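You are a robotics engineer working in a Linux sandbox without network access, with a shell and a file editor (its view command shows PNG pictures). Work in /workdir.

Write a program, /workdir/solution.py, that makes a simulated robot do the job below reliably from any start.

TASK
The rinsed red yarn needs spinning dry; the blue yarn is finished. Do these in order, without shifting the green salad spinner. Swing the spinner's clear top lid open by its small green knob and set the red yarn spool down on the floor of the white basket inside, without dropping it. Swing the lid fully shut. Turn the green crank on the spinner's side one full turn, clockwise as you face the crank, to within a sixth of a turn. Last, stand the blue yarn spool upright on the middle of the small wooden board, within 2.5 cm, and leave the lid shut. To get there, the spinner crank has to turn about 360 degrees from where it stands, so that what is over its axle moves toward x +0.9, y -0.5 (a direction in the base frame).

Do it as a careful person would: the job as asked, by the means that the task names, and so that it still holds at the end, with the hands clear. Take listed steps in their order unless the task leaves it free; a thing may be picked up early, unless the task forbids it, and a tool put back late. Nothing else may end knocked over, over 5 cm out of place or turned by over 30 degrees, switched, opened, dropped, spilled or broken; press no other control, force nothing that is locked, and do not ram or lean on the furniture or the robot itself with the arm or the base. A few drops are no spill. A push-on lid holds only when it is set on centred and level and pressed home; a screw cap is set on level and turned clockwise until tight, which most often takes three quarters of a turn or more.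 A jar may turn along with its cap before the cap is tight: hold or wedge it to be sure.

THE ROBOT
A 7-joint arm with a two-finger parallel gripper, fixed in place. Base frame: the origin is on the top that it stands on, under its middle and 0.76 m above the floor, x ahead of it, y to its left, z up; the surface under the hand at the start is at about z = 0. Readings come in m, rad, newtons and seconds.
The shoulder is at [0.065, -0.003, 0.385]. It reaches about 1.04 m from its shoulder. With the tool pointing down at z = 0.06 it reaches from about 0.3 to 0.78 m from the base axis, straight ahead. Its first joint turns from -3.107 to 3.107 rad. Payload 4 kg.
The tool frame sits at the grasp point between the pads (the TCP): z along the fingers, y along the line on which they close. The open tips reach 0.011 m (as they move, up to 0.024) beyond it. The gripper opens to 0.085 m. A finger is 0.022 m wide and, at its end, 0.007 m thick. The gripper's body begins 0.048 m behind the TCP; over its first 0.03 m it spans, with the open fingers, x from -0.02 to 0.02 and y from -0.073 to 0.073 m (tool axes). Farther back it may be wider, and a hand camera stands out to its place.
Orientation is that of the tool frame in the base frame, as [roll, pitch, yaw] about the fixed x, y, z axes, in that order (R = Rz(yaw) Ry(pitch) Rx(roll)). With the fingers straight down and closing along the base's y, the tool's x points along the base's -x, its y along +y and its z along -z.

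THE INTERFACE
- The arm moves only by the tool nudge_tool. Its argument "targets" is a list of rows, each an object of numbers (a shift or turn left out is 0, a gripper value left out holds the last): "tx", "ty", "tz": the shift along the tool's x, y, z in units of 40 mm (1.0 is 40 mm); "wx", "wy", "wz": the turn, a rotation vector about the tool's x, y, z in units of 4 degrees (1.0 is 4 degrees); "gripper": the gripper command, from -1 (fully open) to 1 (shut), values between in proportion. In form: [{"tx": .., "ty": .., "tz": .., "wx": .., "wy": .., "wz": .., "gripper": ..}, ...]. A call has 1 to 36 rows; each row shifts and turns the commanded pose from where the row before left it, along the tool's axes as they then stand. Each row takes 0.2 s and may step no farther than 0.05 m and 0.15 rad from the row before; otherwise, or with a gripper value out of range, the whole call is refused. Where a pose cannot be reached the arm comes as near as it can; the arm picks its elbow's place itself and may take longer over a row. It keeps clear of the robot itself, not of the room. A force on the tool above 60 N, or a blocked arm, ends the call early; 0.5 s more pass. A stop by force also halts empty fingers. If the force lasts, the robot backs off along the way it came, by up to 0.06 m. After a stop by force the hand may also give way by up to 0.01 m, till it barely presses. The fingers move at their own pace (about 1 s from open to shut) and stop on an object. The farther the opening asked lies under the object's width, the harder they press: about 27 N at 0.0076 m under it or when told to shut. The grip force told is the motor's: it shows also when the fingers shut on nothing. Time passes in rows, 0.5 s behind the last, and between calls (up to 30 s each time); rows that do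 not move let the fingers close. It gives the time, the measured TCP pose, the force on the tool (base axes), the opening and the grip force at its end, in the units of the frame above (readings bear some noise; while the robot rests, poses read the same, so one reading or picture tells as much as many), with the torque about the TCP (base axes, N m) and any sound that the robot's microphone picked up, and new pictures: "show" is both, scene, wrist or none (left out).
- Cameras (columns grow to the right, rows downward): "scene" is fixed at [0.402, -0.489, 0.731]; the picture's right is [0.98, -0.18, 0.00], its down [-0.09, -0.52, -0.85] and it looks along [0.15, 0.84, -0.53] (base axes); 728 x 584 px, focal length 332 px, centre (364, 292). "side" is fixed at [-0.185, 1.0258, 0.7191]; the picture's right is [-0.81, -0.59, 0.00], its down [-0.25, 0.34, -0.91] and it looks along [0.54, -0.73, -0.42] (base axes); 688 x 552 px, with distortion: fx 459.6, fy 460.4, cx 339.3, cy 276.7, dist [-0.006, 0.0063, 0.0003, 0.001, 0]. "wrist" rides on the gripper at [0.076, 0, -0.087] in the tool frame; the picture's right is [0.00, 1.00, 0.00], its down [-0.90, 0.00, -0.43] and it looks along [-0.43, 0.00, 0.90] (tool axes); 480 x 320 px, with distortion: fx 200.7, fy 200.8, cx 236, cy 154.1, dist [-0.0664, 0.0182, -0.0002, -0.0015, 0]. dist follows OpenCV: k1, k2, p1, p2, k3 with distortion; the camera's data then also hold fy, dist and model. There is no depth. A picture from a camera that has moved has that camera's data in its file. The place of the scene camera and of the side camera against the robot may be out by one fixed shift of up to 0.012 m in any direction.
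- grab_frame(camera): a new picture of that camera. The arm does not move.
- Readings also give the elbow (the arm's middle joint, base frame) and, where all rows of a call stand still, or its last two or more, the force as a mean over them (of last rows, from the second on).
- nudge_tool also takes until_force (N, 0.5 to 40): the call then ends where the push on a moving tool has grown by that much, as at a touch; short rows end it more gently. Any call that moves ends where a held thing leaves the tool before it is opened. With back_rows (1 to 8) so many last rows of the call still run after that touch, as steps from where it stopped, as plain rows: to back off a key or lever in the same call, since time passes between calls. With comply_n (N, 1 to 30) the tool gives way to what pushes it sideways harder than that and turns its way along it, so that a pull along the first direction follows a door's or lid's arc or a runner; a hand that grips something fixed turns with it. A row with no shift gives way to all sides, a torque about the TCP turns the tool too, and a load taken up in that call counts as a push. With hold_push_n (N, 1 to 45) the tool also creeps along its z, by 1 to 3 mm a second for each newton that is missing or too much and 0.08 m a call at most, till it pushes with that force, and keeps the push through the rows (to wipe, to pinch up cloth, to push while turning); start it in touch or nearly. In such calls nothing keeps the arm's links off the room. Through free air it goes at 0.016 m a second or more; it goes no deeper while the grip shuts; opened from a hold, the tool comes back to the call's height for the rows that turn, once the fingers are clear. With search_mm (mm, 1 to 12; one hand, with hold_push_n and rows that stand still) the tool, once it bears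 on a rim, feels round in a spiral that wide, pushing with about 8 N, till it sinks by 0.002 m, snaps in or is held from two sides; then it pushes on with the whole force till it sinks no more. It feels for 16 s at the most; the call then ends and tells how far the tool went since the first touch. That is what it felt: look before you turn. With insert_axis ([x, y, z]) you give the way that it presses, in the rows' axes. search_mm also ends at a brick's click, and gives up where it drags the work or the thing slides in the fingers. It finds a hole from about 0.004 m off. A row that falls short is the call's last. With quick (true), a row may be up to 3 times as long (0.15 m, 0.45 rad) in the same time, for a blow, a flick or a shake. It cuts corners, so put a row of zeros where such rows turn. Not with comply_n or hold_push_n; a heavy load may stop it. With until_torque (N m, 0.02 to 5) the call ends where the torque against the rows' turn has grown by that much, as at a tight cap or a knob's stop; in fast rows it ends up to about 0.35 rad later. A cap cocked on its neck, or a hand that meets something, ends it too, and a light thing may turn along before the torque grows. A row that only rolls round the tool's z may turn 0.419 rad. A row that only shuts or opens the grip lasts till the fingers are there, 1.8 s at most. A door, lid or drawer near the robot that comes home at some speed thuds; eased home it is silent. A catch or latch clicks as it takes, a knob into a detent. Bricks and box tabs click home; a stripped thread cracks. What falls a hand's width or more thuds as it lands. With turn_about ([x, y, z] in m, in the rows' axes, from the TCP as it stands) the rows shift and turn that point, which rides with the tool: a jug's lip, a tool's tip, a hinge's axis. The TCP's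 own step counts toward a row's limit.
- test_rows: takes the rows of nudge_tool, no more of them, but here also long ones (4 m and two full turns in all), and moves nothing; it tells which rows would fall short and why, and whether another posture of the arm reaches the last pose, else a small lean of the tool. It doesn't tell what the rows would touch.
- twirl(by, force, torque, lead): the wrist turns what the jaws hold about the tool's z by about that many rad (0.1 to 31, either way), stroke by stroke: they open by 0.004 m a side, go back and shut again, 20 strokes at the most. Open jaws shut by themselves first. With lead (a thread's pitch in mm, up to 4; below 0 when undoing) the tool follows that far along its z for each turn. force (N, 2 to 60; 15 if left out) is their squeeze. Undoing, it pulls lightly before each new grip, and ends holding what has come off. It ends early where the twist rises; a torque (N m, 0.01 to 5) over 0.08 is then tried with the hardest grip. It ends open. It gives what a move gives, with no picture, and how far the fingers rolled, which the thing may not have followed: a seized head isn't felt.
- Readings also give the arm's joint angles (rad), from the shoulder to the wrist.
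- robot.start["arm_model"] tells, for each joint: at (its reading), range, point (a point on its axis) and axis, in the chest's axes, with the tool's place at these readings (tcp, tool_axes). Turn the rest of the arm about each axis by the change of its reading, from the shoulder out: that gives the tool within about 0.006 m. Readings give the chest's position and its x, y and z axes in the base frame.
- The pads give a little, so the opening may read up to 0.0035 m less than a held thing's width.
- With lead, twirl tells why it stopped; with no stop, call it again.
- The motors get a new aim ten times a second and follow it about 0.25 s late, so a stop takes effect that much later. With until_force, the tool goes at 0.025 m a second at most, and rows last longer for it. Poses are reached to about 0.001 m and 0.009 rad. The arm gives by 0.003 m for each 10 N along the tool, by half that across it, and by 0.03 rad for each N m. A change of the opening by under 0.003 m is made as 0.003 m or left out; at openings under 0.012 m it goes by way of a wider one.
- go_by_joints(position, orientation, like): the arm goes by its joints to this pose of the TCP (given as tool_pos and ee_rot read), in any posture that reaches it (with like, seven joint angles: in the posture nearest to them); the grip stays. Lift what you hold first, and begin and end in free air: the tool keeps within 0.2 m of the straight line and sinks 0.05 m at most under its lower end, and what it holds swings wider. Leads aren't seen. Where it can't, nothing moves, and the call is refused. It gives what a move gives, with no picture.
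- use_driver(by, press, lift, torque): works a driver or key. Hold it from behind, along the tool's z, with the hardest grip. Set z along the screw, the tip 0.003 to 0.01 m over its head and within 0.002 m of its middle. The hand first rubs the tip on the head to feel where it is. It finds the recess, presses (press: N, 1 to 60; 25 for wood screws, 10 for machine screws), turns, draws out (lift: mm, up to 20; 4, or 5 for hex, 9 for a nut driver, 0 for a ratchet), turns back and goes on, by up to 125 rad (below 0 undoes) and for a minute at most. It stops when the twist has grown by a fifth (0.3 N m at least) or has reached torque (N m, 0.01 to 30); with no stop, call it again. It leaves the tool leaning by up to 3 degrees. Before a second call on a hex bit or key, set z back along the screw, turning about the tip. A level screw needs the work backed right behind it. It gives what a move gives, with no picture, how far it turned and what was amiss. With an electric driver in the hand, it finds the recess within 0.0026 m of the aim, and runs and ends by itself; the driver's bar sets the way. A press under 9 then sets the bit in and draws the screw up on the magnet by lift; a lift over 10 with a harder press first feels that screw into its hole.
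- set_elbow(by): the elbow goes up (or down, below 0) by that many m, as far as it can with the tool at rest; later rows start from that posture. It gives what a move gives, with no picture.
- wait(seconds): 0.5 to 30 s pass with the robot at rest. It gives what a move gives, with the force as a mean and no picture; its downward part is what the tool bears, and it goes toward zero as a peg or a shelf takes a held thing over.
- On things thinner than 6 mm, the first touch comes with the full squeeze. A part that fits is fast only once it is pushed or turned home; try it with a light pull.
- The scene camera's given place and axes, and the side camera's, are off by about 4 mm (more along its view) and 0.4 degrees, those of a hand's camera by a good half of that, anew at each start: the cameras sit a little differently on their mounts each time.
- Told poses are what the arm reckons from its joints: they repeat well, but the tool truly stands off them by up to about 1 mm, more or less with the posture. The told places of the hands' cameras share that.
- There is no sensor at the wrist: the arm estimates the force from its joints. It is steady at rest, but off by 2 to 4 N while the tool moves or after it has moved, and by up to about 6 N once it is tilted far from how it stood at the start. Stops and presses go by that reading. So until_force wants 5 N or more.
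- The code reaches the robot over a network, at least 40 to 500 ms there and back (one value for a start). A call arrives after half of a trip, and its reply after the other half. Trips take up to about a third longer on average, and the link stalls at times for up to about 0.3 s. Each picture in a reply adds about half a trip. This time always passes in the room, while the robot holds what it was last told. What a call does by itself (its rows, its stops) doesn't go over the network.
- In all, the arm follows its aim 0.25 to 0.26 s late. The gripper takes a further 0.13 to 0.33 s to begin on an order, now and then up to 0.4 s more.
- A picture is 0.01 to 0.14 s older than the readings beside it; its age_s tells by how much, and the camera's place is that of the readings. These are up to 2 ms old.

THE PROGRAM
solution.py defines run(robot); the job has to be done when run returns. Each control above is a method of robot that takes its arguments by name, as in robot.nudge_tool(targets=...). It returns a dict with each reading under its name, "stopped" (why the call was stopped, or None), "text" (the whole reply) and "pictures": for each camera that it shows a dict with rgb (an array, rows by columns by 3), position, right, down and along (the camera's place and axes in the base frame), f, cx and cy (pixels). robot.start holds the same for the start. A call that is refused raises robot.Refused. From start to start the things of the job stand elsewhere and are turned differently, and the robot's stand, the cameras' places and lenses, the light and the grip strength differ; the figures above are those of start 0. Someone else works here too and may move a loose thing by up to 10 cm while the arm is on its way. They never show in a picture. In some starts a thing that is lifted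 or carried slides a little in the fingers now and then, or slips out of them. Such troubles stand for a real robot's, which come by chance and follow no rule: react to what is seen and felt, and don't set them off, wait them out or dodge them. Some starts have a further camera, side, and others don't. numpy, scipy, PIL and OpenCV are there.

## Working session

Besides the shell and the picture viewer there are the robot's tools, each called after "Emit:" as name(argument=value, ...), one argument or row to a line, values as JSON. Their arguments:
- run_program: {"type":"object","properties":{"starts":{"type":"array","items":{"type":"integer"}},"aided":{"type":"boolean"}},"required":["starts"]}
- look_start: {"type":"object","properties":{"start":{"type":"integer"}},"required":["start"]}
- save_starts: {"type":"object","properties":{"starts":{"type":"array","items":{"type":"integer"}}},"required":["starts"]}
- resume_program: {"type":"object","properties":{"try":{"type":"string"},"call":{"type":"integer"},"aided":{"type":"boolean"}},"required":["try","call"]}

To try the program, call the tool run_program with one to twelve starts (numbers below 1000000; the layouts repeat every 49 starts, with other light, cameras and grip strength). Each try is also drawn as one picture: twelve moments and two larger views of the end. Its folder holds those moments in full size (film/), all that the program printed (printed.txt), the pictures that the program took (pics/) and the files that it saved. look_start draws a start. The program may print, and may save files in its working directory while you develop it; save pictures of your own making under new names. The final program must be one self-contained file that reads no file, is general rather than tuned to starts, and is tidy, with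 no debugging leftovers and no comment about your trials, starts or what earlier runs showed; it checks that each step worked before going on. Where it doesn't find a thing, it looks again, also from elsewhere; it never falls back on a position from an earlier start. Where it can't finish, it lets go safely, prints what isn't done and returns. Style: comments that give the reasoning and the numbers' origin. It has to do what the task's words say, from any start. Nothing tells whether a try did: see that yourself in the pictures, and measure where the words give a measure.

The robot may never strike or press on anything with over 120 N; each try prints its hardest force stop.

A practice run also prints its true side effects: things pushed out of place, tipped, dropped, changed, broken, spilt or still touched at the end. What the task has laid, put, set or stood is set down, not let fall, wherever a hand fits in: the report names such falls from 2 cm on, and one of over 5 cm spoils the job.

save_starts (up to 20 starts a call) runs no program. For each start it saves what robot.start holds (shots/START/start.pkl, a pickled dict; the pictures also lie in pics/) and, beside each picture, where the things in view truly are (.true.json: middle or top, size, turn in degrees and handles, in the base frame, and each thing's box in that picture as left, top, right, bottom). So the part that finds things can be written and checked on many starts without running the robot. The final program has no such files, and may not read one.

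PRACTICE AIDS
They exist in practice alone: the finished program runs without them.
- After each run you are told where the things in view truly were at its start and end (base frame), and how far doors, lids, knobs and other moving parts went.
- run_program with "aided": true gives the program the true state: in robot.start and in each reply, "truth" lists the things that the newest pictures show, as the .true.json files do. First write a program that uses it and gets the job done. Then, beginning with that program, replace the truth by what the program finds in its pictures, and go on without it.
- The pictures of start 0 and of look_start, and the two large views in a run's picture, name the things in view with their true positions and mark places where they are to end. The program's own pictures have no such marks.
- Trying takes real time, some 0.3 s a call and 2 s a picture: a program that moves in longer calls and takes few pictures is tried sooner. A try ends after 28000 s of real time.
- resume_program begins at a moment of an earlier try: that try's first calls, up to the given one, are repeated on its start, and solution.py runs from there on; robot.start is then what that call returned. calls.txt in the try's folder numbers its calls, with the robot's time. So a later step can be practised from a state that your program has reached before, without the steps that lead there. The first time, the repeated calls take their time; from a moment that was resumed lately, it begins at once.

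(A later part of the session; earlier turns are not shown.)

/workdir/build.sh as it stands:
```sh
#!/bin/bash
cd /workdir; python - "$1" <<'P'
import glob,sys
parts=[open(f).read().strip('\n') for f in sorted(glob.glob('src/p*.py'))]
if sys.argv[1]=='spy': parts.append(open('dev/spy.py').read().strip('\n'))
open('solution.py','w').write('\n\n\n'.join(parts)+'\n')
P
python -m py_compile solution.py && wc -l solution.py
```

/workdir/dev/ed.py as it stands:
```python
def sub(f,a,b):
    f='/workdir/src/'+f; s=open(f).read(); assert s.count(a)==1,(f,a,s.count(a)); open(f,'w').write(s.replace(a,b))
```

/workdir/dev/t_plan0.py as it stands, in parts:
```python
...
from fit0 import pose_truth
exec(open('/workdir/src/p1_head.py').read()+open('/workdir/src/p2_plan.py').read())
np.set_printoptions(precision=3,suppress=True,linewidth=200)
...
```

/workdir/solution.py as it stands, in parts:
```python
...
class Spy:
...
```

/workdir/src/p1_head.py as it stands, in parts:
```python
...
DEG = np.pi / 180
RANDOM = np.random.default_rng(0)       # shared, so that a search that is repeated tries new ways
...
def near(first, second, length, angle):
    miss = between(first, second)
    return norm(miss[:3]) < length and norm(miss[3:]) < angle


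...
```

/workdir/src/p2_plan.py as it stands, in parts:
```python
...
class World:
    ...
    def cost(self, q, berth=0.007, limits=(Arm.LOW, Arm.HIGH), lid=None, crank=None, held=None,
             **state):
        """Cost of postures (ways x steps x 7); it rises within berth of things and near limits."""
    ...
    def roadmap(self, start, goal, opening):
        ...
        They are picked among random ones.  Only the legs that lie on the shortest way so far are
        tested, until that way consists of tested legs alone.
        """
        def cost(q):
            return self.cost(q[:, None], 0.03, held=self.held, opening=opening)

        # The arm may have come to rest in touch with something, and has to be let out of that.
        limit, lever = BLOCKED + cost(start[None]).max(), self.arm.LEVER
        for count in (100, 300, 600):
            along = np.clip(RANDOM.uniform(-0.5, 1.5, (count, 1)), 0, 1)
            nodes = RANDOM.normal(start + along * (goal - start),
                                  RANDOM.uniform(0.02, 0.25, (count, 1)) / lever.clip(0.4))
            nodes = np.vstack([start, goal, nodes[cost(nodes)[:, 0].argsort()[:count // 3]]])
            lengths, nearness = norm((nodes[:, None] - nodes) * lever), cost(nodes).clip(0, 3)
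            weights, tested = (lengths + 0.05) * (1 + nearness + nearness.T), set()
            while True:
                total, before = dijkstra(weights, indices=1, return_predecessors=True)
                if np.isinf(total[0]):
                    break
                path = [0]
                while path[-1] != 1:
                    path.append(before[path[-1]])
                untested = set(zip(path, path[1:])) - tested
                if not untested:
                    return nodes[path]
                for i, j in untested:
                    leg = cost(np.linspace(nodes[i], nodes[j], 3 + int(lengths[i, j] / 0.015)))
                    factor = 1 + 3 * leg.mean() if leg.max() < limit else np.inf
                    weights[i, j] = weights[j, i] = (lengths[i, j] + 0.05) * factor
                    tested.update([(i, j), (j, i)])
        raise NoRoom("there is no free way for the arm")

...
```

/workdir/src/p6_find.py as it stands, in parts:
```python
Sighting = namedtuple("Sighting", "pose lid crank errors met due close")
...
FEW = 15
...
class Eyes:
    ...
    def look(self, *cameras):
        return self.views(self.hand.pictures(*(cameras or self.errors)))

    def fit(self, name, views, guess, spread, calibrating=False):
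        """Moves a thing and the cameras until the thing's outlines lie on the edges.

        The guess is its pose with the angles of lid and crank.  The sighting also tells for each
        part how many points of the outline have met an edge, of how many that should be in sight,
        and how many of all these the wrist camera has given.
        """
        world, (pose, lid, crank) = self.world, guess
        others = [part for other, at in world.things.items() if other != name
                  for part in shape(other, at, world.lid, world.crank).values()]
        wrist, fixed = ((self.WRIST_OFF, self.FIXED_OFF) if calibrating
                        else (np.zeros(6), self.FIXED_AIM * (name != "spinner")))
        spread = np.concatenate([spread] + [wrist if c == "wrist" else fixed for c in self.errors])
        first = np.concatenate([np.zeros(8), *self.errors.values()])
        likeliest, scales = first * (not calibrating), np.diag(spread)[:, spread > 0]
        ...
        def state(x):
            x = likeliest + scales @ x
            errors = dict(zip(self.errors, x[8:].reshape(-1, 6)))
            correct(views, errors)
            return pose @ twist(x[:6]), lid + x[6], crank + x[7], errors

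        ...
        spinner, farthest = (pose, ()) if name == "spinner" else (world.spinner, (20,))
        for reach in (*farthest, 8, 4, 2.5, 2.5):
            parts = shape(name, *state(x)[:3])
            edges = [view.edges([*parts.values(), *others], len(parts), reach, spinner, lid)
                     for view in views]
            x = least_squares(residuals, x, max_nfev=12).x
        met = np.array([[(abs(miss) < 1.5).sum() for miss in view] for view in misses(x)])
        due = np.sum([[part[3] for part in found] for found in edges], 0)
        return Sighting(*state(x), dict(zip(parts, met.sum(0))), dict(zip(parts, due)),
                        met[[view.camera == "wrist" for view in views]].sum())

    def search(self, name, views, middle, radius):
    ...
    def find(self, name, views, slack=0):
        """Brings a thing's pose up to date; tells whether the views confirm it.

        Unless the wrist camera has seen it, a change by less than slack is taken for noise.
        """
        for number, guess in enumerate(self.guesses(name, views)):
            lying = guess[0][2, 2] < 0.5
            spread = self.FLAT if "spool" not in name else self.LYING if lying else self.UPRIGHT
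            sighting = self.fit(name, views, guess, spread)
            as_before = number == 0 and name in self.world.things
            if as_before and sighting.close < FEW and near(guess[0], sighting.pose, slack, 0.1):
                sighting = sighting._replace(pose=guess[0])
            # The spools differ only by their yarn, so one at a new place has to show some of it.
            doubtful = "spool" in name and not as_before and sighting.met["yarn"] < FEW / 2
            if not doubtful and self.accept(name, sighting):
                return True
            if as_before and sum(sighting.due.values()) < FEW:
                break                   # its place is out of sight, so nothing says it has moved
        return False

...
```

```bash
cd /workdir/dev && PYTHONPATH=. python - <<'E'
from ed import sub
sub('p2_plan.py',"""        for count in (100, 300, 600):
            along = np.clip(RANDOM.uniform(-0.5, 1.5, (count, 1)), 0, 1)
            nodes = RANDOM.normal(start + along * (goal - start),
                                  RANDOM.uniform(0.02, 0.25, (count, 1)) / lever.clip(0.4))
            nodes = np.vstack([start, goal, nodes[cost(nodes)[:, 0].argsort()[:count // 3]]])
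""","""        for count in (40, 100, 200):
            # Each node is the roomiest of a cluster, so that tight spots get their share of nodes.
            clusters = (RANDOM.normal(start + along * (goal - start),
                                      RANDOM.uniform(0.02, 0.25) / lever.clip(0.4), (20, 7))
                        for along in np.linspace(-0.5, 1.5, count).clip(0, 1))
            nodes = np.array([start, goal, *(q[cost(q).argmin()] for q in clusters)])
""")
sub('p2_plan.py',"""                    factor = 1 + 3 * leg.mean() if leg.max() < limit else np.inf
""","""                    # Squared, a short but tight pass outweighs a long way round.
                    factor = 1 + 3 * np.mean(leg ** 2) if leg.max() < limit else np.inf
""")
sub('p6_find.py',"""        and how many of all these the wrist camera has given.
""","""        and how many of them the wrist camera has given.
""")
sub('p6_find.py',"""        return Sighting(*state(x), dict(zip(parts, met.sum(0))), dict(zip(parts, due)),
                        met[[view.camera == "wrist" for view in views]].sum())
""","""        close = met[[view.camera == "wrist" for view in views]].sum(0)
        return Sighting(*state(x), *(dict(zip(parts, n)) for n in (met.sum(0), due, close)))
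""")
sub('p6_find.py',"""            if as_before and sighting.close < FEW and near(guess[0], sighting.pose, slack, 0.1):
                sighting = sighting._replace(pose=guess[0])
""","""            if (as_before and sum(sighting.close.values()) < FEW
                    and near(guess[0], sighting.pose, slack, 0.1)):
                sighting = sighting._replace(pose=guess[0])
            # From afar the lid's angle is good to 3 degrees only, and would creep with each look.
            if sighting.close.get("knob", 0) < FEW and abs(sighting.lid - guess[1]) < 3 * DEG:
                sighting = sighting._replace(lid=guess[1])
""")
E
cd .. && ./build.sh spy && cd dev && (python t_plan1.py lks $(seq 0 23) > /tmp/a.txt 2>&1 & python t_plan1.py lks $(seq 24 47) > /tmp/b.txt 2>&1; wait); cat /tmp/a.txt /tmp/b.txt | cut -c1-250
```

```text
1538 solution.py
0 9s L0.6/3 L1.1/2 L3.4/1 L6.0/2 lid[-17  92 180 -80  11] s0.0 3.4/3 red q3 1 tilt -6 slant 0.0 lean 0 0.4,0.2/1/2 lid[-14   0 179 -80   7] s0.0 3.4/4 blu q3 11 tilt 4 slant 0.0 lean 0 0.4,0.2/1/1
1 8s L0.7/3 L1.8/2 L4.1/2 L5.9/2 lid[-16  92  66   0   0] s0.0 1.4/2 red q3 -14 tilt 9 slant 0.0 lean -0 0.7,0.3/2/4 lid[-24   0 -67   0   0] s0.0 1.5/4 blu q3 4 tilt -18 slant 0.0 lean 0 0.4,0.2/1/1
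2 8s L0.7/3 L1.3/2 L3.8/1 L6.1/3 lid[-16  92  -1 -61   0] s0.1 2.5/2 red q3 -6 tilt 7 slant 0.0 lean 0 0.7,0.3/1/3 lid[-14   0  -3 -60   0] s0.0 2.6/3 blu q3 -3 tilt -14 slant 0.0 lean 0 0.4,0.2/1/1
3 13s L0.8/2 L1.4/2 L3.6/1 L5.9/2 lid[-21  92 -10 -50   0] s0.0 2.5/2 red q3 57 tilt 0 slant 0.0 lean -0 1.6,0.7/1/2 lid[-25   0 -12 -46   0] s0.0 2.9/4 blu q3 -11 tilt 11 slant 0.0 lean -0 0.4,0.2/1/1
4 14s L0.6/2 L1.2/2 L4.0/3 L5.3/4 lid[ -4  92 -13 -13   0] s0.0 1.8/4 red q3 -69 tilt 31 slant 0.0 lean 0 2.6,0.9/2/3 lid[ -7   0 -10 -14   0] s0.0 1.9/4 blu q3 -5 tilt 22 slant 0.0 lean 0 0.6,0.2/1/1
5 7s L0.6/2 L1.3/2 L4.0/1 L5.3/2 lid[-33  92   7   0   0] s0.0 1.4/2 red q3 -34 tilt 16 slant 0.0 lean -0 0.9,0.4/2/3 lid[-36   0 -16   7   0] s0.0 1.7/4 blu q3 -7 tilt 14 slant 0.0 lean -0 0.4,0.2/1/1
6 31s L2.6/4 L4.0/3 L6.5/3 L7.7/3 lid[  8  92 137  52   0] s0.0 3.6/3 red q3 11 tilt 24 slant 0.3 lean 0 2.6,1.3/1/3 lid[ 22   0 136  52   0] s0.0 3.6/4 blu q3 4 tilt 35 slant 0.3 lean -0 2.9,1.1/2/1
7 7s L0.6/1 L1.5/2 L4.0/3 L5.4/3 lid[ -29   92 -105   67    0] s0.2 3.0/3 red q3 0 tilt -2 slant 0.0 lean 0 0.4,0.2/1/3 lid[ -41    0 -113   61    0] s0.0 2.7/3 blu q3 -8 tilt -10 slant 0.0 lean -0 0.4,0.2/1/1
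8 15s L2.4/2 L3.8/2 L7.0/3 L9.3/4 lid[-52  92  39  63  -1] s0.1 3.7/2 red q3 -38 tilt 31 slant 0.1 lean 0 3.4,1.6/1/3 lid[-10   0  26  64   0] s0.0 3.6/3 blu q3 3 tilt 27 slant 0.1 lean -0 2.1,1.0/1/1
9 14s L0.5/2 L1.5/1 L4.4/3 L5.5/3 lid[  39   92 -161   75  -78] s0.0 4.5/2 red q3 1 tilt 10 slant 0.0 lean -0 0.6,0.3/1/3 lid[  21    0 -157   78  -80] s0.0 4.5/4 blu q3 0 tilt 15 slant 0.0 lean 0 0.5,0.2/1/1
10 8s L0.5/2 L1.3/2 L3.8/1 L5.5/3 lid[  27   92 -180   36  -14] s0.0 2.5/3 red q3 0 tilt -7 slant 0.0 lean 0 0.4,0.2/1/2 lid[ 37   0 143  48   0] s0.1 2.6/4 blu q3 -3 tilt 14 slant 0.0 lean 0 0.5,0.2/1/1
11 11s L0.7/2 L1.2/2 L3.7/1 L5.6/3 lid[ 57  92 131  64   0] s0.1 3.3/4 red q3 34 tilt 11 slant 0.0 lean 0 0.9,0.4/2/3 lid[ 47   0 136  63   0] s0.0 3.1/4 blu q3 -15 tilt 24 slant 0.0 lean 0 0.6,0.2/1/1
12 8s L0.6/2 L1.4/2 L4.2/2 L6.0/2 lid[ -42   92 -107   78    0] s0.1 3.2/3 red q3 -1 tilt 2 slant 0.0 lean -0 0.4,0.3/1/2 lid[-12   0  77 -79   0] s0.0 2.9/4 blu q3 10 tilt 26 slant 0.0 lean -0 0.7,0.2/1/1
13 9s L0.6/4 L1.2/2 L3.8/2 L5.9/2 lid[  7  92 -59 -13   0] s0.0 1.6/3 red q3 2 tilt 13 slant 0.0 lean -0 0.9,0.4/2/3 lid[-12   0 -56 -14   0] s0.0 1.8/4 blu q3 -16 tilt -9 slant 0.0 lean -0 0.5,0.2/2/2
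14 9s L0.7/3 L1.3/2 L4.0/3 L5.6/3 lid[-1 92 35 42  0] s0.0 2.1/3 red q3 -16 tilt 19 slant 0.1 lean 0 0.8,0.4/1/3 lid[ 0  0  6 36  0] s0.0 2.1/4 blu q3 17 tilt -12 slant 0.0 lean -0 0.6,0.3/1/1
15 9s L0.7/4 L1.2/2 L3.6/2 L5.8/2 lid[-33  92   5 -11   0] s0.0 1.7/3 red q3 10 tilt -4 slant 0.0 lean 0 0.6,0.3/1/2 lid[-24   0   9 -13   0] s0.0 2.0/3 blu q3 -10 tilt 17 slant 0.0 lean -0 0.5,0.2/1/1
16 15s L0.7/3 L1.2/2 L3.4/1 L6.0/3 lid[-12  92  -4 -24   1] s0.0 1.8/2 red q3 78 tilt 31 slant 0.1 lean -0 3.1,0.8/3/3 lid[ -9   0   5 -22   0] s0.0 2.1/3 blu q3 10 tilt 24 slant 0.1 lean 0 0.6,0.2/1/1
17 8s L0.6/2 L1.4/2 L4.1/3 L5.2/2 lid[ 34  92 173  -9   0] s0.0 2.5/3 red q3 -2 tilt -7 slant 0.0 lean -0 0.4,0.3/1/3 lid[ 45   0 180  -9   0] s0.0 2.6/3 blu q3 12 tilt -21 slant 0.0 lean 0 0.6,0.2/1/1
18 8s L0.7/2 L1.2/2 L3.8/1 L5.6/3 lid[   3   92 -173  -25    0] s0.0 2.1/2 red q3 -9 tilt 2 slant 0.0 lean -0 0.5,0.3/1/3 lid[  12    0 -164  -23    0] s0.0 2.2/3 blu q3 8 tilt 22 slant 0.1 lean -0 0.6,0.3/1/2
19 8s L0.6/2 L1.3/3 L3.7/1 L5.8/2 lid[ 41  92 180  26 -13] s0.0 2.4/3 red q3 9 tilt 0 slant 0.0 lean 0 0.6,0.3/1/3 lid[  55    0 -180   25  -13] s0.0 2.5/4 blu q3 4 tilt 10 slant 0.0 lean 0 0.3,0.1/1/1
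20 9s L0.7/3 L1.3/3 L3.9/1 L6.1/3 lid[  13   92 -173  -27    0] s0.0 2.6/2 red q3 -9 tilt 12 slant 0.0 lean -0 0.5,0.3/1/3 lid[ -47    0 -117   33    0] s0.0 2.6/5 blu q3 -5 tilt 23 slant 0.0 lean 0 0.6,0.2/1/1
21 8s L0.6/3 L1.1/2 L3.3/1 L6.2/3 lid[   2   92 -129   -1    0] s0.0 1.6/3 red q3 -21 tilt 20 slant 0.0 lean 0 0.8,0.4/1/2 lid[  13    0 -103    0    0] s0.0 1.6/4 blu q3 -5 tilt 25 slant 0.1 lean 0 0.6,0.2/1/1
22 8s L0.7/3 L1.1/2 L3.8/2 L5.2/3 lid[-32  92  81 -63   0] s0.0 2.6/2 red q3 33 tilt 8 slant 0.0 lean -0 0.8,0.4/1/3 lid[ -49    0 -102   61    0] s0.0 2.8/4 blu q3 -4 tilt 23 slant 0.0 lean -0 0.7,0.2/1/1
23 16s L1.1/4 L1.8/2 L4.3/2 L5.9/2 lid[-60  92  44  -3   0] s0.0 1.9/2 red q3 -65 tilt 15 slant 0.0 lean 0 2.1,0.7/2/2 lid[-37   0 -36 -13   0] s0.0 2.3/3 blu q3 7 tilt 23 slant 0.1 lean -0 0.7,0.3/1/1
24 7s L0.6/2 L1.2/2 L3.7/1 L6.1/3 lid[-11  92  95   0   0] s0.0 1.3/3 red q3 -23 tilt 18 slant 0.0 lean -0 1.1,0.4/2/3 lid[-28   0 -93   0   0] s0.0 1.5/4 blu q3 15 tilt 30 slant 0.1 lean 0 0.8,0.2/1/1
25 8s L0.7/2 L1.8/1 L3.7/3 L6.4/3 lid[  18   92 -114  -27    0] s0.0 2.0/3 red q3 -6 tilt 17 slant 0.2 lean 0 1.0,0.5/1/4 lid[-4  0 38 25  0] s0.0 1.8/4 blu q3 -1 tilt -4 slant 0.0 lean 0 0.3,0.2/1/1
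26 9s L0.8/4 L1.4/2 L3.7/3 L5.9/3 lid[-2 92 27  7  0] s0.0 1.6/3 red q3 0 tilt 9 slant 0.0 lean 0 0.6,0.2/2/4 lid[-18   0   8   7   0] s0.0 1.5/4 blu q3 -9 tilt -16 slant 0.0 lean 0 0.4,0.2/1/1
27 8s L0.7/2 L1.5/2 L3.9/1 L5.9/3 lid[-43  92  28 -80   0] s0.0 3.1/2 red q3 -76 tilt 25 slant 0.1 lean 0 1.9,0.7/2/3 lid[-36   0  18 -80   2] s0.1 3.7/4 blu q3 -6 tilt 14 slant 0.0 lean 0 0.4,0.2/1/1
28 9s L0.6/3 L1.1/2 L3.5/1 L5.8/2 lid[  36   92 -178   64  -54] s0.0 3.8/3 red q3 -7 tilt -5 slant 0.0 lean 0 0.6,0.2/1/3 lid[ 48   0 155  63   0] s0.0 3.0/3 blu q3 -10 tilt 22 slant 0.0 lean 0 1.0,0.2/2/2
29 8s L0.7/2 L2.1/2 L4.5/3 L6.0/2 lid[-60  92  -7  80 -11] s0.0 3.9/4 red q3 -21 tilt -5 slant 0.0 lean 0 0.4,0.2/1/2 lid[-34   0  -5  76  -5] s0.1 3.4/4 blu q3 -5 tilt 19 slant 0.0 lean 0 0.6,0.3/1/1
30 8s L0.8/2 L1.4/2 L3.6/1 L5.5/3 lid[-30  92  86 -62   0] s0.0 3.0/3 red q3 41 tilt 10 slant 0.0 lean 0 1.0,0.4/2/3 lid[-54   0 -96  60   0] s0.0 3.0/3 blu q3 7 tilt 17 slant 0.0 lean 0 0.5,0.1/1/1
31 14s L0.6/2 L1.9/1 L4.0/4 L6.5/3 lid[-74  92 -10  92 -20] s0.9 7.3/3 red q3 -23 tilt -5 slant 0.0 lean 0 0.4,0.3/1/3 lid[-55   0 -10  92 -19] s0.9 6.9/4 blu q3 5 tilt 25 slant 0.1 lean -0 0.7,0.1/1/1
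32 19s L1.0/4 L2.1/2 L4.3/3 L6.1/3 lid[-36  92   6 -16   0] s0.0 1.9/3 red q3 -86 tilt 43 slant 0.3 lean -10 4.8,2.6/1/3 lid[-32   0  -8 -16   0] s0.0 1.9/4 blu q3 -12 tilt 8 slant 0.0 lean 0 0.4,0.2/1/1
33 10s L0.8/2 L2.2/2 L3.9/3 L5.8/3 lid[ -2  92  67 -59  14] s0.0 3.1/3 red q3 -36 tilt 9 slant 0.0 lean -0 0.9,0.5/1/2 lid[ 16   0  56 -72  29] s0.0 3.5/3 blu q3 24 tilt 14 slant 0.0 lean 0 0.4,0.2/1/1
34 8s L0.5/2 L1.3/2 L4.0/1 L5.1/2 lid[  37   92 -178    0    0] s0.0 1.9/3 red q3 -22 tilt 0 slant 0.0 lean 0 0.5,0.3/1/3 lid[  48    0 -113    0    0] s0.0 2.1/4 blu q3 4 tilt 11 slant 0.0 lean -0 0.5,0.2/1/1
35 8s L0.7/2 L1.5/2 L3.7/2 L5.7/4 lid[-22  92   7 -52   0] s0.0 2.5/2 red q3 -65 tilt 16 slant 0.0 lean 0 1.4,0.5/2/3 lid[-24   0   9 -52   0] s0.0 2.7/4 blu q3 1 tilt 17 slant 0.0 lean -0 0.5,0.2/1/1
36 10s L0.8/2 L2.5/2 L4.0/4 L5.8/2 lid[ 20  92  77 -36   0] s0.0 2.8/2 red q3 -47 tilt 1 slant 0.0 lean 0 1.2,0.6/2/2 lid[ 21   0  59 -70  19] s0.0 3.4/3 blu q3 12 tilt 11 slant 0.0 lean 0 0.5,0.3/1/1
37 7s L0.7/2 L1.7/1 L4.6/2 L6.1/2 lid[-6 92 16 21  0] s0.0 1.8/3 red q3 -14 tilt 15 slant 0.3 lean 0 0.8,0.5/1/3 lid[-12   0  19  19   0] s0.0 1.7/4 blu q3 6 tilt -7 slant 0.0 lean -0 0.3,0.2/1/1
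38 20s L0.5/2 L1.3/2 L3.6/3 L5.5/3 lid[  22   84 -120  100  -76] s1.0 10.7/3 red q3 28 tilt 36 slant 0.0 lean -1 3.2,1.1/2/3 lid[ -27    0 -120  100  -63] s1.0 7.8/3 blu q3 1 tilt 24 slant 0.1 lean 0 0.6,0.2/1/1
39 21s L1.0/3 L2.1/2 L3.6/3 L6.4/2 lid[  4  92  65 -63  14] s0.1 3.2/2 red q3 83 tilt -11 slant 0.0 lean -0 6.0,1.1/3/3 lid[ 17   0  55 -79  33] s0.0 3.7/2 blu q3 -15 tilt 22 slant 0.1 lean -0 0.8,0.3/1/2
40 24s L2.4/1 L4.5/3 L7.9/3 L10.1/3 lid[-37  92  70  19   0] s0.0 3.1/3 red q3 -9 tilt 25 slant 0.0 lean -0 3.2,1.9/1/3 lid[-37   0  58  17   0] s0.0 3.3/3 blu q3 -11 tilt 21 slant 0.1 lean 0 2.1,1.0/1/1
41 8s L0.9/4 L1.3/1 L3.9/2 L5.8/3 lid[-28  92  15 -13   0] s0.0 1.9/3 red q3 66 tilt 28 slant 0.1 lean 0 2.0,0.8/2/3 lid[-21   0  11 -14   0] s0.0 2.1/4 blu q3 -9 tilt 9 slant 0.0 lean -0 0.3,0.1/1/1
42 9s L0.8/2 L1.6/3 L2.6/3 L5.4/3 lid[-15  92  -1 -36   0] s0.0 2.2/3 red q3 -1 tilt 7 slant 0.0 lean -0 0.6,0.3/1/3 lid[-13   0   2 -36   0] s0.0 2.3/4 blu q3 -13 tilt -14 slant 0.0 lean -0 0.5,0.2/1/1
43 8s L0.6/2 L1.7/2 L4.0/2 L6.1/3 lid[-49  92  90 -68  29] s0.0 3.6/2 red q3 -10 tilt 5 slant 0.0 lean -0 0.5,0.3/1/2 lid[-58   0  91 -67   9] s0.1 3.6/3 blu q3 1 tilt 21 slant 0.1 lean -0 0.5,0.2/1/1
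44 39s L2.7/3 L4.4/3 L7.1/3 L7.6/3 lid[ -32   84 -179   93  -49] s1.0 13.0/2 red q3 1 tilt 23 slant 0.4 lean 0 2.5,1.4/1/2 lid[ -19    0 -179   93  -40] s1.0 9.9/3 blu q3 17 tilt 54 slant 0.3 lean 0 3.4,1.2/1/2
45 27s L2.5/1 L3.8/3 L6.6/3 L8.5/2 lid[-1 92 35 65 -2] s0.1 4.6/2 red q3 6 tilt 44 slant 0.0 lean -9 4.8,2.9/1/3 lid[-29   0  -6  82  -7] s0.0 4.7/3 blu q3 -13 tilt -46 slant 0.2 lean 0 2.9,1.1/1/1
46 27s L1.0/5 L2.4/1 L4.0/2 L7.3/3 lid[-20  92  18  25   0] s0.0 1.9/3 red q3 -7 tilt 20 slant 0.1 lean 0 0.9,0.5/1/4 lid[-36   0  35  26   0] s0.0 2.1/4 blu q3 -10 tilt -11 slant 0.0 lean -0 0.3,0.1/1/1
47 8s L0.6/4 L1.1/2 L3.5/2 L6.1/2 lid[-14  92  -1 -63   0] s0.1 2.4/2 red q3 -16 tilt -5 slant 0.0 lean 0 0.7,0.3/1/3 lid[-11   0  -2 -62   0] s0.0 2.7/3 blu q3 0 tilt -12 slant 0.0 lean 0 0.4,0.2/1/1
```

```bash
cd /workdir && ./build.sh spy && cat >> solution.py <<'E'

_spy_init=Spy.__init__
def _two(s,robot):
    _spy_init(s,robot); s.start={**s.start,'pictures':{k:v for k,v in s.start['pictures'].items() if k!='side'}}
Spy.__init__=_two
E
python -m py_compile solution.py; python -c "
print([ (s, s%49) for s in [20129,20102,20121,20128,20134,20096,20122,20135,20136,20098,20113,20117]])"
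```

```text
1538 solution.py
[(20129, 39), (20102, 12), (20121, 31), (20128, 38), (20134, 44), (20096, 6), (20122, 32), (20135, 45), (20136, 46), (20098, 8), (20113, 23), (20117, 27)]
```

Emit:
run_program(
  starts=[20129,20102,20121,20128,20134,20096,20122,20135,20136,20098,20113,20117],
)

```text
start 20129: the program ran to its end; ended at 422 s after 196 calls; force stops 0; side effects: none; picture: runs/037_start20129/film.png
truly, at the start (base frame, m): spinner lid middle [0.31, 0.151, 0.246], turned to -0.0 degrees (shut 0.0, open 95.0); yarn spool middle [0.27, 0.503, 0.045], turned -166.0 degrees; spinner basket top [0.307, 0.151, 0.119], turned 93.0 degrees; spinner crank middle [0.297, 0.325, 0.045], turned to -0.0 degrees (shut 0.0, open 360.0); yarn spool middle [0.456, 0.533, 0.045], turned -37.0 degrees; breakfast board middle [0.041, 0.813, 0.006], turned -125.0 degrees
truly, at the end (base frame, m): spinner lid middle [0.314, 0.151, 0.246], turned to -0.0 degrees (shut 0.0, open 95.0); yarn spool middle [0.307, 0.156, 0.164], turned 76.0 degrees; spinner crank middle [0.3, 0.325, 0.045], turned to 358.3 degrees (shut 0.0, open 360.0); yarn spool middle [0.039, 0.812, 0.057], turned -31.0 degrees; breakfast board middle [0.041, 0.813, 0.006], turned -125.0 degrees
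truly, parts that move: spinner lid turns from 0 (shut) to 95 (open) degrees: -0 at the start, -0 to 92.4 on the way, -0 at the end; spinner crank turns from 0 (shut) to 360 (open) degrees: -0 at the start, -0 to 358.3 on the way, 358.3 at the end; spinner basket turns from 0 (shut) to 360 (open) degrees: -0 at the start, -0 to -0 on the way, -0 at the end; spinner basket turns from 0 (shut) to 360 (open) degrees: -0 at the start, -0 to -0 on the way, -0 at the end; spinner basket turns from 0 (shut) to 360 (open) degrees: -0 at the start, -0.1 to -0 on the way, -0.1 at the end; spinner basket turns from 0 (shut) to 360 (open) degrees: -0 at the start, -0.1 to 2149.8 on the way, 2149.8 at the end; spinner basket turns from 0 (shut) to 360 (open) degrees: -0.1 at the start, -0.1 to -0.1 on the way, -0.1 at the end; spinner basket turns from 0 (shut) to 360 (open) degrees: 331.2 at the start, 331.2 to 331.2 on the way, 331.2 at the end
All done.

start 20102: the program ran to its end; ended at 409 s after 178 calls; force stops 0; side effects: none; picture: runs/037_start20102/film.png
truly, at the start (base frame, m): spinner lid middle [0.449, 0.19, 0.246], turned to -0.0 degrees (shut 0.0, open 95.0); yarn spool middle [0.728, 0.011, 0.045], turned 27.0 degrees; spinner basket top [0.449, 0.193, 0.119], turned 5.0 degrees; spinner crank middle [0.623, 0.21, 0.045], turned to -0.0 degrees (shut 0.0, open 360.0); yarn spool middle [0.601, -0.151, 0.045], turned -151.0 degrees; breakfast board middle [0.885, -0.144, 0.006], turned 66.0 degrees; spinner basket middle [0.449, 0.193, 0.146], turned to -0.0 degrees (shut 0.0, open 360.0)
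truly, at the end (base frame, m): spinner lid middle [0.45, 0.192, 0.246], turned to -0.0 degrees (shut 0.0, open 95.0); yarn spool middle [0.451, 0.19, 0.164], turned 41.0 degrees; spinner crank middle [0.623, 0.213, 0.045], turned to 358.6 degrees (shut 0.0, open 360.0); yarn spool middle [0.881, -0.145, 0.057], turned 110.0 degrees; breakfast board middle [0.885, -0.144, 0.006], turned 66.0 degrees
truly, parts that move: spinner lid turns from 0 (shut) to 95 (open) degrees: -0 at the start, -0 to 92.3 on the way, -0 at the end; spinner crank turns from 0 (shut) to 360 (open) degrees: -0 at the start, -0 to 358.6 on the way, 358.6 at the end; spinner basket turns from 0 (shut) to 360 (open) degrees: -0 at the start, -0 to -0 on the way, -0 at the end; spinner basket turns from 0 (shut) to 360 (open) degrees: -0 at the start, -0 to 2151.4 on the way, 2151.4 at the end; spinner basket turns from 0 (shut) to 360 (open) degrees: 0 at the start, 0 to 1.6 on the way, 1.2 at the end; spinner basket turns from 0 (shut) to 360 (open) degrees: 2151.4 at the start, 2151.4 to 2151.4 on the way, 2151.4 at the end
All done.

start 20121: the program ran to its end; ended at 809 s after 327 calls; force stops 0; side effects: none; picture: runs/037_start20121/film.png
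truly, at the start (base frame, m): spinner lid middle [0.332, 0.345, 0.246], turned to -0.0 degrees (shut 0.0, open 95.0); yarn spool middle [0.151, 0.637, 0.045], turned -81.0 degrees; spinner crank middle [0.473, 0.241, 0.045], turned to -0.0 degrees (shut 0.0, open 360.0); yarn spool middle [0.445, 0.708, 0.045], turned -5.0 degrees; breakfast board middle [0.186, 0.826, 0.006], turned -6.0 degrees
truly, at the end (base frame, m): spinner lid middle [0.332, 0.345, 0.246], turned to -0.0 degrees (shut 0.0, open 95.0); yarn spool middle [0.151, 0.637, 0.045], turned -81.0 degrees; spinner basket top [0.334, 0.347, 0.119], turned -37.0 degrees; spinner crank middle [0.473, 0.241, 0.045], turned to -0.0 degrees (shut 0.0, open 360.0); yarn spool middle [0.445, 0.708, 0.045], turned -5.0 degrees; breakfast board middle [0.186, 0.826, 0.006], turned -6.0 degrees
truly, parts that move: spinner lid turns from 0 (shut) to 95 (open) degrees: -0 at the start, -0 to -0 on the way, -0 at the end; spinner crank turns from 0 (shut) to 360 (open) degrees: -0 at the start, -0 to -0 on the way, -0 at the end; spinner basket turns from 0 (shut) to 360 (open) degrees: -0 at the start, -0 to -0 on the way, -0 at the end; spinner basket turns from 0 (shut) to 360 (open) degrees: -0 at the start, -0 to -0 on the way, -0 at the end
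Trying to find the things: the blue spool is nowhere to be seen.
Trying to find the things: the blue spool is nowhere to be seen.
Trying to find the things: the blue spool is nowhere to be seen.
Trying to find the things: the blue spool is nowhere to be seen.
Trying to find the things: the blue spool is nowhere to be seen.
Not done: find the things; open the lid; set the red spool into the basket; shut the lid; turn the crank; stand the blue spool on the board.

start 20128: the program ran to its end; ended at 427 s after 197 calls; force stops 0; side effects: none; picture: runs/037_start20128/film.png
truly, at the start (base frame, m): spinner lid middle [0.61, 0.139, 0.246], turned to -0.0 degrees (shut 0.0, open 95.0); yarn spool middle [0.931, 0.087, 0.045], turned 134.0 degrees; spinner basket top [0.612, 0.14, 0.119], turned -65.0 degrees; spinner crank middle [0.685, -0.018, 0.045], turned to -0.0 degrees (shut 0.0, open 360.0); yarn spool middle [0.745, -0.206, 0.045], turned 149.0 degrees; breakfast board middle [0.882, -0.076, 0.006], turned 67.0 degrees
truly, at the end (base frame, m): spinner lid middle [0.607, 0.14, 0.246], turned to -0.0 degrees (shut 0.0, open 95.0); yarn spool middle [0.606, 0.162, 0.164], turned -165.0 degrees; spinner crank middle [0.682, -0.018, 0.045], turned to 358.8 degrees (shut 0.0, open 360.0); yarn spool middle [0.885, -0.077, 0.057], turned 126.0 degrees; breakfast board middle [0.882, -0.076, 0.006], turned 67.0 degrees; spinner basket middle [0.61, 0.141, 0.146], turned to 2152.8 degrees (shut 0.0, open 360.0); salad spinner middle [0.613, 0.14, 0.125], turned -66.0 degrees
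truly, parts that move: spinner lid turns from 0 (shut) to 95 (open) degrees: -0 at the start, -0 to 84.6 on the way, -0 at the end; spinner crank turns from 0 (shut) to 360 (open) degrees: -0 at the start, -0.2 to 358.9 on the way, 358.8 at the end; spinner basket turns from 0 (shut) to 360 (open) degrees: -0 at the start, -1 to 701.3 on the way, 698.4 at the end; spinner basket turns from 0 (shut) to 360 (open) degrees: -0.2 at the start, -0.2 to -0.2 on the way, -0.2 at the end; spinner basket turns from 0 (shut) to 360 (open) degrees: -0.2 at the start, -0.8 to -0.2 on the way, -0.8 at the end; spinner basket turns from 0 (shut) to 360 (open) degrees: 1048.6 at the start, 1048.6 to 1048.6 on the way, 1048.6 at the end; spinner basket turns from 0 (shut) to 360 (open) degrees: 1071.4 at the start, 1071.4 to 1411.5 on the way, 1411.5 at the end; spinner basket turns from 0 (shut) to 360 (open) degrees: 1435.1 at the start, 1435.1 to 1436.8 on the way, 1435.6 at the end
All done.

start 20134: the program ran to its end; ended at 474 s after 208 calls; force stops 0; side effects: none; picture: runs/037_start20134/film.png
truly, at the start (base frame, m): spinner lid middle [0.582, 0.29, 0.546], turned to -0.0 degrees (shut 0.0, open 95.0); yarn spool middle [0.695, 0.014, 0.345], turned 77.0 degrees; spinner basket top [0.583, 0.293, 0.419], turned -25.0 degrees; spinner crank middle [0.741, 0.219, 0.345], turned to -0.0 degrees (shut 0.0, open 360.0); yarn spool middle [0.562, -0.064, 0.345], turned 9.0 degrees; breakfast board middle [0.995, 0.003, 0.306], turned -14.0 degrees; spinner basket middle [0.583, 0.293, 0.446], turned to -0.0 degrees (shut 0.0, open 360.0)
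truly, at the end (base frame, m): spinner lid middle [0.581, 0.284, 0.546], turned to -0.0 degrees (shut 0.0, open 95.0); yarn spool middle [0.596, 0.283, 0.464], turned 51.0 degrees; spinner crank middle [0.741, 0.215, 0.345], turned to 354.1 degrees (shut 0.0, open 360.0); yarn spool middle [0.998, 0.003, 0.357], turned -49.0 degrees; breakfast board middle [0.995, 0.003, 0.306], turned -14.0 degrees; spinner basket middle [0.582, 0.287, 0.446], turned to 2124.8 degrees (shut 0.0, open 360.0); salad spinner middle [0.585, 0.288, 0.425], turned -26.0 degrees
truly, parts that move: spinner lid turns from 0 (shut) to 95 (open) degrees: -0 at the start, -0 to 83.9 on the way, -0 at the end; spinner crank turns from 0 (shut) to 360 (open) degrees: -0 at the start, -0 to 354.2 on the way, 354.1 at the end; spinner basket turns from 0 (shut) to 360 (open) degrees: -0 at the start, -0 to -0 on the way, 0 at the end; spinner basket turns from 0 (shut) to 360 (open) degrees: -0 at the start, -0 to -0 on the way, -0 at the end; spinner basket turns from 0 (shut) to 360 (open) degrees: -0 at the start, -0 to 2125.3 on the way, 2124.8 at the end; spinner basket turns from 0 (shut) to 360 (open) degrees: 746.6 at the start, 746.6 to 1048.1 on the way, 1048.1 at the end; spinner basket turns from 0 (shut) to 360 (open) degrees: 1301.2 at the start, 1301.2 to 1301.2 on the way, 1301.2 at the end; spinner basket turns from 0 (shut) to 360 (open) degrees: 1311.7 at the start, 1311.6 to 1311.7 on the way, 1311.6 at the end
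All done.

start 20096: the program ran to its end; ended at 697 s after 286 calls; force stops 0; side effects: none; picture: runs/037_start20096/film.png
truly, at the start (base frame, m): spinner lid middle [0.615, 0.221, 0.546], turned to -0.0 degrees (shut 0.0, open 95.0); yarn spool middle [0.659, 0.02, 0.345], turned 114.0 degrees; spinner basket top [0.615, 0.224, 0.419], turned 3.0 degrees; spinner crank middle [0.789, 0.234, 0.345], turned to -0.0 degrees (shut 0.0, open 360.0); yarn spool middle [0.374, -0.01, 0.345], turned -178.0 degrees; breakfast board middle [0.851, -0.227, 0.306], turned -9.0 degrees; spinner basket middle [0.615, 0.224, 0.446], turned to -0.0 degrees (shut 0.0, open 360.0); salad spinner middle [0.617, 0.227, 0.425], turned 3.0 degrees
truly, at the end (base frame, m): spinner lid middle [0.616, 0.221, 0.546], turned to -0.0 degrees (shut 0.0, open 95.0); yarn spool middle [0.632, 0.226, 0.464], turned 74.0 degrees; spinner basket top [0.616, 0.224, 0.419], turned -6.0 degrees; spinner crank middle [0.79, 0.234, 0.345], turned to 358.6 degrees (shut 0.0, open 360.0); yarn spool middle [0.849, -0.231, 0.357], turned 80.0 degrees; breakfast board middle [0.851, -0.227, 0.306], turned -9.0 degrees
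truly, parts that move: spinner lid turns from 0 (shut) to 95 (open) degrees: -0 at the start, -0 to 92.8 on the way, -0 at the end; spinner crank turns from 0 (shut) to 360 (open) degrees: -0 at the start, -0.5 to 358.6 on the way, 358.6 at the end; spinner basket turns from 0 (shut) to 360 (open) degrees: -0 at the start, -0 to 1809.3 on the way, 1809.3 at the end; spinner basket turns from 0 (shut) to 360 (open) degrees: -0 at the start, -0.5 to -0 on the way, -0.3 at the end; spinner basket turns from 0 (shut) to 360 (open) degrees: -0.3 at the start, -3 to -0.3 on the way, -3 at the end; spinner basket turns from 0 (shut) to 360 (open) degrees: 164.7 at the start, 164.7 to 178.4 on the way, 178.3 at the end; spinner basket turns from 0 (shut) to 360 (open) degrees: 377.1 at the start, 377.1 to 693.6 on the way, 693.6 at the end; spinner basket turns from 0 (shut) to 360 (open) degrees: 392 at the start, 392 to 394 on the way, 394 at the end
All done.

start 20122: the program ran to its end; ended at 514 s after 222 calls; force stops 0; side effects: none; picture: runs/037_start20122/film.png
truly, at the start (base frame, m): spinner lid middle [0.317, 0.216, 0.246], turned to -0.0 degrees (shut 0.0, open 95.0); yarn spool middle [0.63, 0.452, 0.045], turned 90.0 degrees; spinner basket top [0.316, 0.213, 0.119], turned 163.0 degrees; spinner crank middle [0.149, 0.265, 0.045], turned to -0.0 degrees (shut 0.0, open 360.0); yarn spool middle [0.675, 0.047, 0.045], turned 61.0 degrees; breakfast board middle [0.72, 0.297, 0.006], turned -132.0 degrees
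truly, at the end (base frame, m): spinner lid middle [0.32, 0.218, 0.246], turned to -0.0 degrees (shut 0.0, open 95.0); yarn spool middle [0.309, 0.217, 0.164], turned 179.0 degrees; spinner basket top [0.319, 0.216, 0.119], turned 161.0 degrees; spinner crank middle [0.155, 0.274, 0.045], turned to 360.1 degrees (shut 0.0, open 360.0); yarn spool middle [0.719, 0.299, 0.057], turned 136.0 degrees; breakfast board middle [0.72, 0.297, 0.006], turned -132.0 degrees; spinner basket middle [0.319, 0.216, 0.146], turned to 2160.5 degrees (shut 0.0, open 360.0); salad spinner middle [0.316, 0.214, 0.125], turned 161.0 degrees
truly, parts that move: spinner lid turns from 0 (shut) to 95 (open) degrees: -0 at the start, -0 to 92.6 on the way, -0 at the end; spinner crank turns from 0 (shut) to 360 (open) degrees: -0 at the start, -0.1 to 360.2 on the way, 360.1 at the end; spinner basket turns from 0 (shut) to 360 (open) degrees: -0 at the start, -0.4 to 3.4 on the way, 3.4 at the end; spinner basket turns from 0 (shut) to 360 (open) degrees: 341.8 at the start, 341.8 to 366.8 on the way, 365.9 at the end; spinner basket turns from 0 (shut) to 360 (open) degrees: 680.1 at the start, 680.1 to 1004 on the way, 1003.5 at the end; spinner basket turns from 0 (shut) to 360 (open) degrees: 704.4 at the start, 704.4 to 1532.9 on the way, 1532.9 at the end; spinner basket turns from 0 (shut) to 360 (open) degrees: 1602.4 at the start, 1602.4 to 1976.4 on the way, 1976.4 at the end; spinner basket turns from 0 (shut) to 360 (open) degrees: 2149 at the start, 2149 to 2161.1 on the way, 2160.5 at the end
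Trying to turn the crank: the arm stopped short (out of reach).
All done.

start 20135: the program ran to its end; ended at 567 s after 220 calls; force stops 0; side effects: none; picture: runs/037_start20135/film.png
truly, at the start (base frame, m): spinner lid middle [0.566, 0.364, 0.546], turned to -0.0 degrees (shut 0.0, open 95.0); yarn spool middle [0.868, 0.249, 0.345], turned -105.0 degrees; spinner basket top [0.569, 0.363, 0.419], turned -112.0 degrees; spinner crank middle [0.504, 0.201, 0.345], turned to -0.0 degrees (shut 0.0, open 360.0); yarn spool middle [0.53, 0.077, 0.345], turned 97.0 degrees; breakfast board middle [0.929, -0.055, 0.306], turned -29.0 degrees
truly, at the end (base frame, m): spinner lid middle [0.567, 0.364, 0.546], turned to -0.0 degrees (shut 0.0, open 95.0); yarn spool middle [0.577, 0.381, 0.464], turned -71.0 degrees; spinner basket top [0.57, 0.363, 0.419], turned -112.0 degrees; spinner crank middle [0.505, 0.201, 0.345], turned to 359.9 degrees (shut 0.0, open 360.0); yarn spool middle [0.931, -0.06, 0.357], turned 12.0 degrees; breakfast board middle [0.929, -0.055, 0.306], turned -29.0 degrees
truly, parts that move: spinner lid turns from 0 (shut) to 95 (open) degrees: -0 at the start, -0 to 92.8 on the way, -0 at the end; spinner crank turns from 0 (shut) to 360 (open) degrees: -0 at the start, -0.2 to 359.9 on the way, 359.9 at the end; spinner basket turns from 0 (shut) to 360 (open) degrees: -0 at the start, -0 to -0 on the way, -0 at the end; spinner basket turns from 0 (shut) to 360 (open) degrees: -0 at the start, -1.1 to -0 on the way, -1.1 at the end; spinner basket turns from 0 (shut) to 360 (open) degrees: -0 at the start, -0 to -0 on the way, -0 at the end; spinner basket turns from 0 (shut) to 360 (open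) degrees: 330.6 at the start, 330.6 to 1787.1 on the way, 1786.9 at the end; spinner basket turns from 0 (shut) to 360 (open) degrees: 678.4 at the start, 678.4 to 1763.6 on the way, 1763.6 at the end; spinner basket turns from 0 (shut) to 360 (open) degrees: 2041.5 at the start, 2041.5 to 2159.6 on the way, 2159.6 at the end
Trying to stand the blue spool on the board: the blue spool does not stand on the middle of the board.
All done.

start 20136: the program ran to its end; ended at 443 s after 198 calls; force stops 0; side effects: none; picture: runs/037_start20136/film.png
truly, at the start (base frame, m): spinner lid middle [0.179, 0.765, 0.246], turned to -0.0 degrees (shut 0.0, open 95.0); yarn spool middle [0.451, 0.519, 0.045], turned 172.0 degrees; spinner basket top [0.182, 0.764, 0.119], turned -111.0 degrees; spinner crank middle [0.12, 0.601, 0.045], turned to -0.0 degrees (shut 0.0, open 360.0); yarn spool middle [0.088, 0.424, 0.045], turned -62.0 degrees; breakfast board middle [0.408, 0.386, 0.006], turned 76.0 degrees
truly, at the end (base frame, m): spinner lid middle [0.183, 0.765, 0.246], turned to -0.0 degrees (shut 0.0, open 95.0); yarn spool middle [0.182, 0.759, 0.164], turned 143.0 degrees; spinner basket top [0.186, 0.764, 0.119], turned -113.0 degrees; spinner crank middle [0.124, 0.601, 0.045], turned to 359.6 degrees (shut 0.0, open 360.0); yarn spool middle [0.41, 0.387, 0.057], turned -14.0 degrees; breakfast board middle [0.408, 0.386, 0.006], turned 76.0 degrees
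truly, parts that move: spinner lid turns from 0 (shut) to 95 (open) degrees: -0 at the start, -0 to 92.4 on the way, -0 at the end; spinner crank turns from 0 (shut) to 360 (open) degrees: -0 at the start, -0 to 359.7 on the way, 359.6 at the end; spinner basket turns from 0 (shut) to 360 (open) degrees: -0 at the start, -0 to -0 on the way, -0 at the end; spinner basket turns from 0 (shut) to 360 (open) degrees: -0 at the start, -0 to 1070.4 on the way, 1070.4 at the end; spinner basket turns from 0 (shut) to 360 (open) degrees: -0 at the start, -0 to -0 on the way, -0 at the end; spinner basket turns from 0 (shut) to 360 (open) degrees: -0 at the start, -0 to 370.3 on the way, 370.3 at the end; spinner basket turns from 0 (shut) to 360 (open) degrees: 1.1 at the start, 0.9 to 2158 on the way, 2157.7 at the end; spinner basket turns from 0 (shut) to 360 (open) degrees: 369 at the start, 369 to 370.8 on the way, 370.8 at the end
All done.

start 20098: the program ran to its end; ended at 381 s after 177 calls; force stops 0; side effects: none; picture: runs/037_start20098/film.png
truly, at the start (base frame, m): spinner lid middle [0.594, 0.347, 0.546], turned to -0.0 degrees (shut 0.0, open 95.0); yarn spool middle [0.833, 0.031, 0.345], turned -8.0 degrees; spinner basket top [0.596, 0.345, 0.419], turned -123.0 degrees; spinner crank middle [0.501, 0.199, 0.345], turned to -0.0 degrees (shut 0.0, open 360.0); yarn spool middle [0.573, -0.071, 0.345], turned 51.0 degrees; breakfast board middle [0.806, -0.17, 0.306], turned -34.0 degrees
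truly, at the end (base frame, m): spinner lid middle [0.593, 0.348, 0.546], turned to -0.0 degrees (shut 0.0, open 95.0); yarn spool middle [0.607, 0.359, 0.464], turned 27.0 degrees; spinner basket top [0.595, 0.347, 0.419], turned -118.0 degrees; spinner crank middle [0.499, 0.201, 0.345], turned to 360.8 degrees (shut 0.0, open 360.0); yarn spool middle [0.804, -0.171, 0.357], turned 110.0 degrees; breakfast board middle [0.806, -0.17, 0.306], turned -34.0 degrees
truly, parts that move: spinner lid turns from 0 (shut) to 95 (open) degrees: -0 at the start, -0 to 92.1 on the way, -0 at the end; spinner crank turns from 0 (shut) to 360 (open) degrees: -0 at the start, -0 to 360.8 on the way, 360.8 at the end; spinner basket turns from 0 (shut) to 360 (open) degrees: -0 at the start, -0 to 0.4 on the way, 0.4 at the end; spinner basket turns from 0 (shut) to 360 (open) degrees: 0.4 at the start, 0.4 to 0.4 on the way, 0.4 at the end; spinner basket turns from 0 (shut) to 360 (open) degrees: 0.4 at the start, 0.4 to 2164.7 on the way, 2164.7 at the end; spinner basket turns from 0 (shut) to 360 (open) degrees: 362.1 at the start, 362.1 to 362.9 on the way, 362.9 at the end; spinner basket turns from 0 (shut) to 360 (open) degrees: 693.7 at the start, 693.7 to 717.8 on the way, 717.8 at the end; spinner basket turns from 0 (shut) to 360 (open) degrees: 2164.7 at the start, 2164.7 to 2164.7 on the way, 2164.7 at the end
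All done.

start 20113: the program ran to its end; ended at 547 s after 218 calls; force stops 0; side effects: none; picture: runs/037_start20113/film.png
truly, at the start (base frame, m): spinner lid middle [0.341, 0.129, 0.246], turned to -0.0 degrees (shut 0.0, open 95.0); yarn spool middle [0.654, 0.002, 0.045], turned -1.0 degrees; spinner crank middle [0.183, 0.202, 0.045], turned to -0.0 degrees (shut 0.0, open 360.0); yarn spool middle [0.521, -0.241, 0.045], turned -129.0 degrees; breakfast board middle [0.89, -0.008, 0.006], turned -136.0 degrees
truly, at the end (base frame, m): spinner lid middle [0.344, 0.13, 0.246], turned to -0.0 degrees (shut 0.0, open 95.0); yarn spool middle [0.341, 0.132, 0.164], turned 120.0 degrees; spinner basket top [0.342, 0.127, 0.119], turned 157.0 degrees; spinner crank middle [0.194, 0.219, 0.045], turned to 361.4 degrees (shut 0.0, open 360.0); yarn spool middle [0.892, -0.003, 0.057], turned 9.0 degrees; breakfast board middle [0.89, -0.008, 0.006], turned -136.0 degrees
truly, parts that move: spinner lid turns from 0 (shut) to 95 (open) degrees: -0 at the start, -0 to 92.7 on the way, -0 at the end; spinner crank turns from 0 (shut) to 360 (open) degrees: -0 at the start, -0.2 to 361.5 on the way, 361.4 at the end; spinner basket turns from 0 (shut) to 360 (open) degrees: -0 at the start, -1 to 1298.9 on the way, 1298.4 at the end; spinner basket turns from 0 (shut) to 360 (open) degrees: -0 at the start, -0 to -0 on the way, -0 at the end; spinner basket turns from 0 (shut) to 360 (open) degrees: -0 at the start, -0 to -0 on the way, -0 at the end; spinner basket turns from 0 (shut) to 360 (open) degrees: -0 at the start, -0 to -0 on the way, -0 at the end; spinner basket turns from 0 (shut) to 360 (open) degrees: -0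 at the start, -0 to -0 on the way, -0 at the end; spinner basket turns from 0 (shut) to 360 (open) degrees: 277.1 at the start, 277.1 to 297.3 on the way, 294.7 at the end
All done.

start 20117: the program ran to its end; ended at 397 s after 193 calls; force stops 0; side effects: none; picture: runs/037_start20117/film.png
truly, at the start (base frame, m): spinner lid middle [0.409, 0.154, 0.246], turned to -0.0 degrees (shut 0.0, open 95.0); yarn spool middle [0.638, 0.253, 0.045], turned 126.0 degrees; spinner basket top [0.406, 0.154, 0.119], turned 95.0 degrees; spinner crank middle [0.391, 0.328, 0.045], turned to -0.0 degrees (shut 0.0, open 360.0); yarn spool middle [0.715, -0.126, 0.045], turned -18.0 degrees; breakfast board middle [0.8, 0.174, 0.006], turned 124.0 degrees
truly, at the end (base frame, m): spinner lid middle [0.409, 0.154, 0.246], turned to -0.0 degrees (shut 0.0, open 95.0); yarn spool middle [0.394, 0.162, 0.164], turned -158.0 degrees; spinner crank middle [0.397, 0.328, 0.045], turned to 364.2 degrees (shut 0.0, open 360.0); yarn spool middle [0.799, 0.175, 0.057], turned 30.0 degrees; breakfast board middle [0.8, 0.174, 0.006], turned 124.0 degrees; spinner basket middle [0.407, 0.154, 0.146], turned to 2185.4 degrees (shut 0.0, open 360.0); salad spinner middle [0.404, 0.156, 0.125], turned 94.0 degrees
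truly, parts that move: spinner lid turns from 0 (shut) to 95 (open) degrees: -0 at the start, -0 to 92.2 on the way, -0 at the end; spinner crank turns from 0 (shut) to 360 (open) degrees: -0 at the start, -0.5 to 364.2 on the way, 364.2 at the end; spinner basket turns from 0 (shut) to 360 (open) degrees: -0 at the start, -0 to 1805.7 on the way, 1805.7 at the end; spinner basket turns from 0 (shut) to 360 (open) degrees: 0 at the start, -0.9 to 0 on the way, -0.9 at the end; spinner basket turns from 0 (shut) to 360 (open) degrees: -0.8 at the start, -0.8 to 2185.4 on the way, 2185.4 at the end; spinner basket turns from 0 (shut) to 360 (open) degrees: -0.8 at the start, -3 to -0.8 on the way, -3 at the end; spinner basket turns from 0 (shut) to 360 (open) degrees: 355.6 at the start, 355.6 to 355.7 on the way, 355.7 at the end; spinner basket turns from 0 (shut) to 360 (open) degrees: 681.9 at the start, 681.9 to 681.9 on the way, 681.9 at the end
All done.
```

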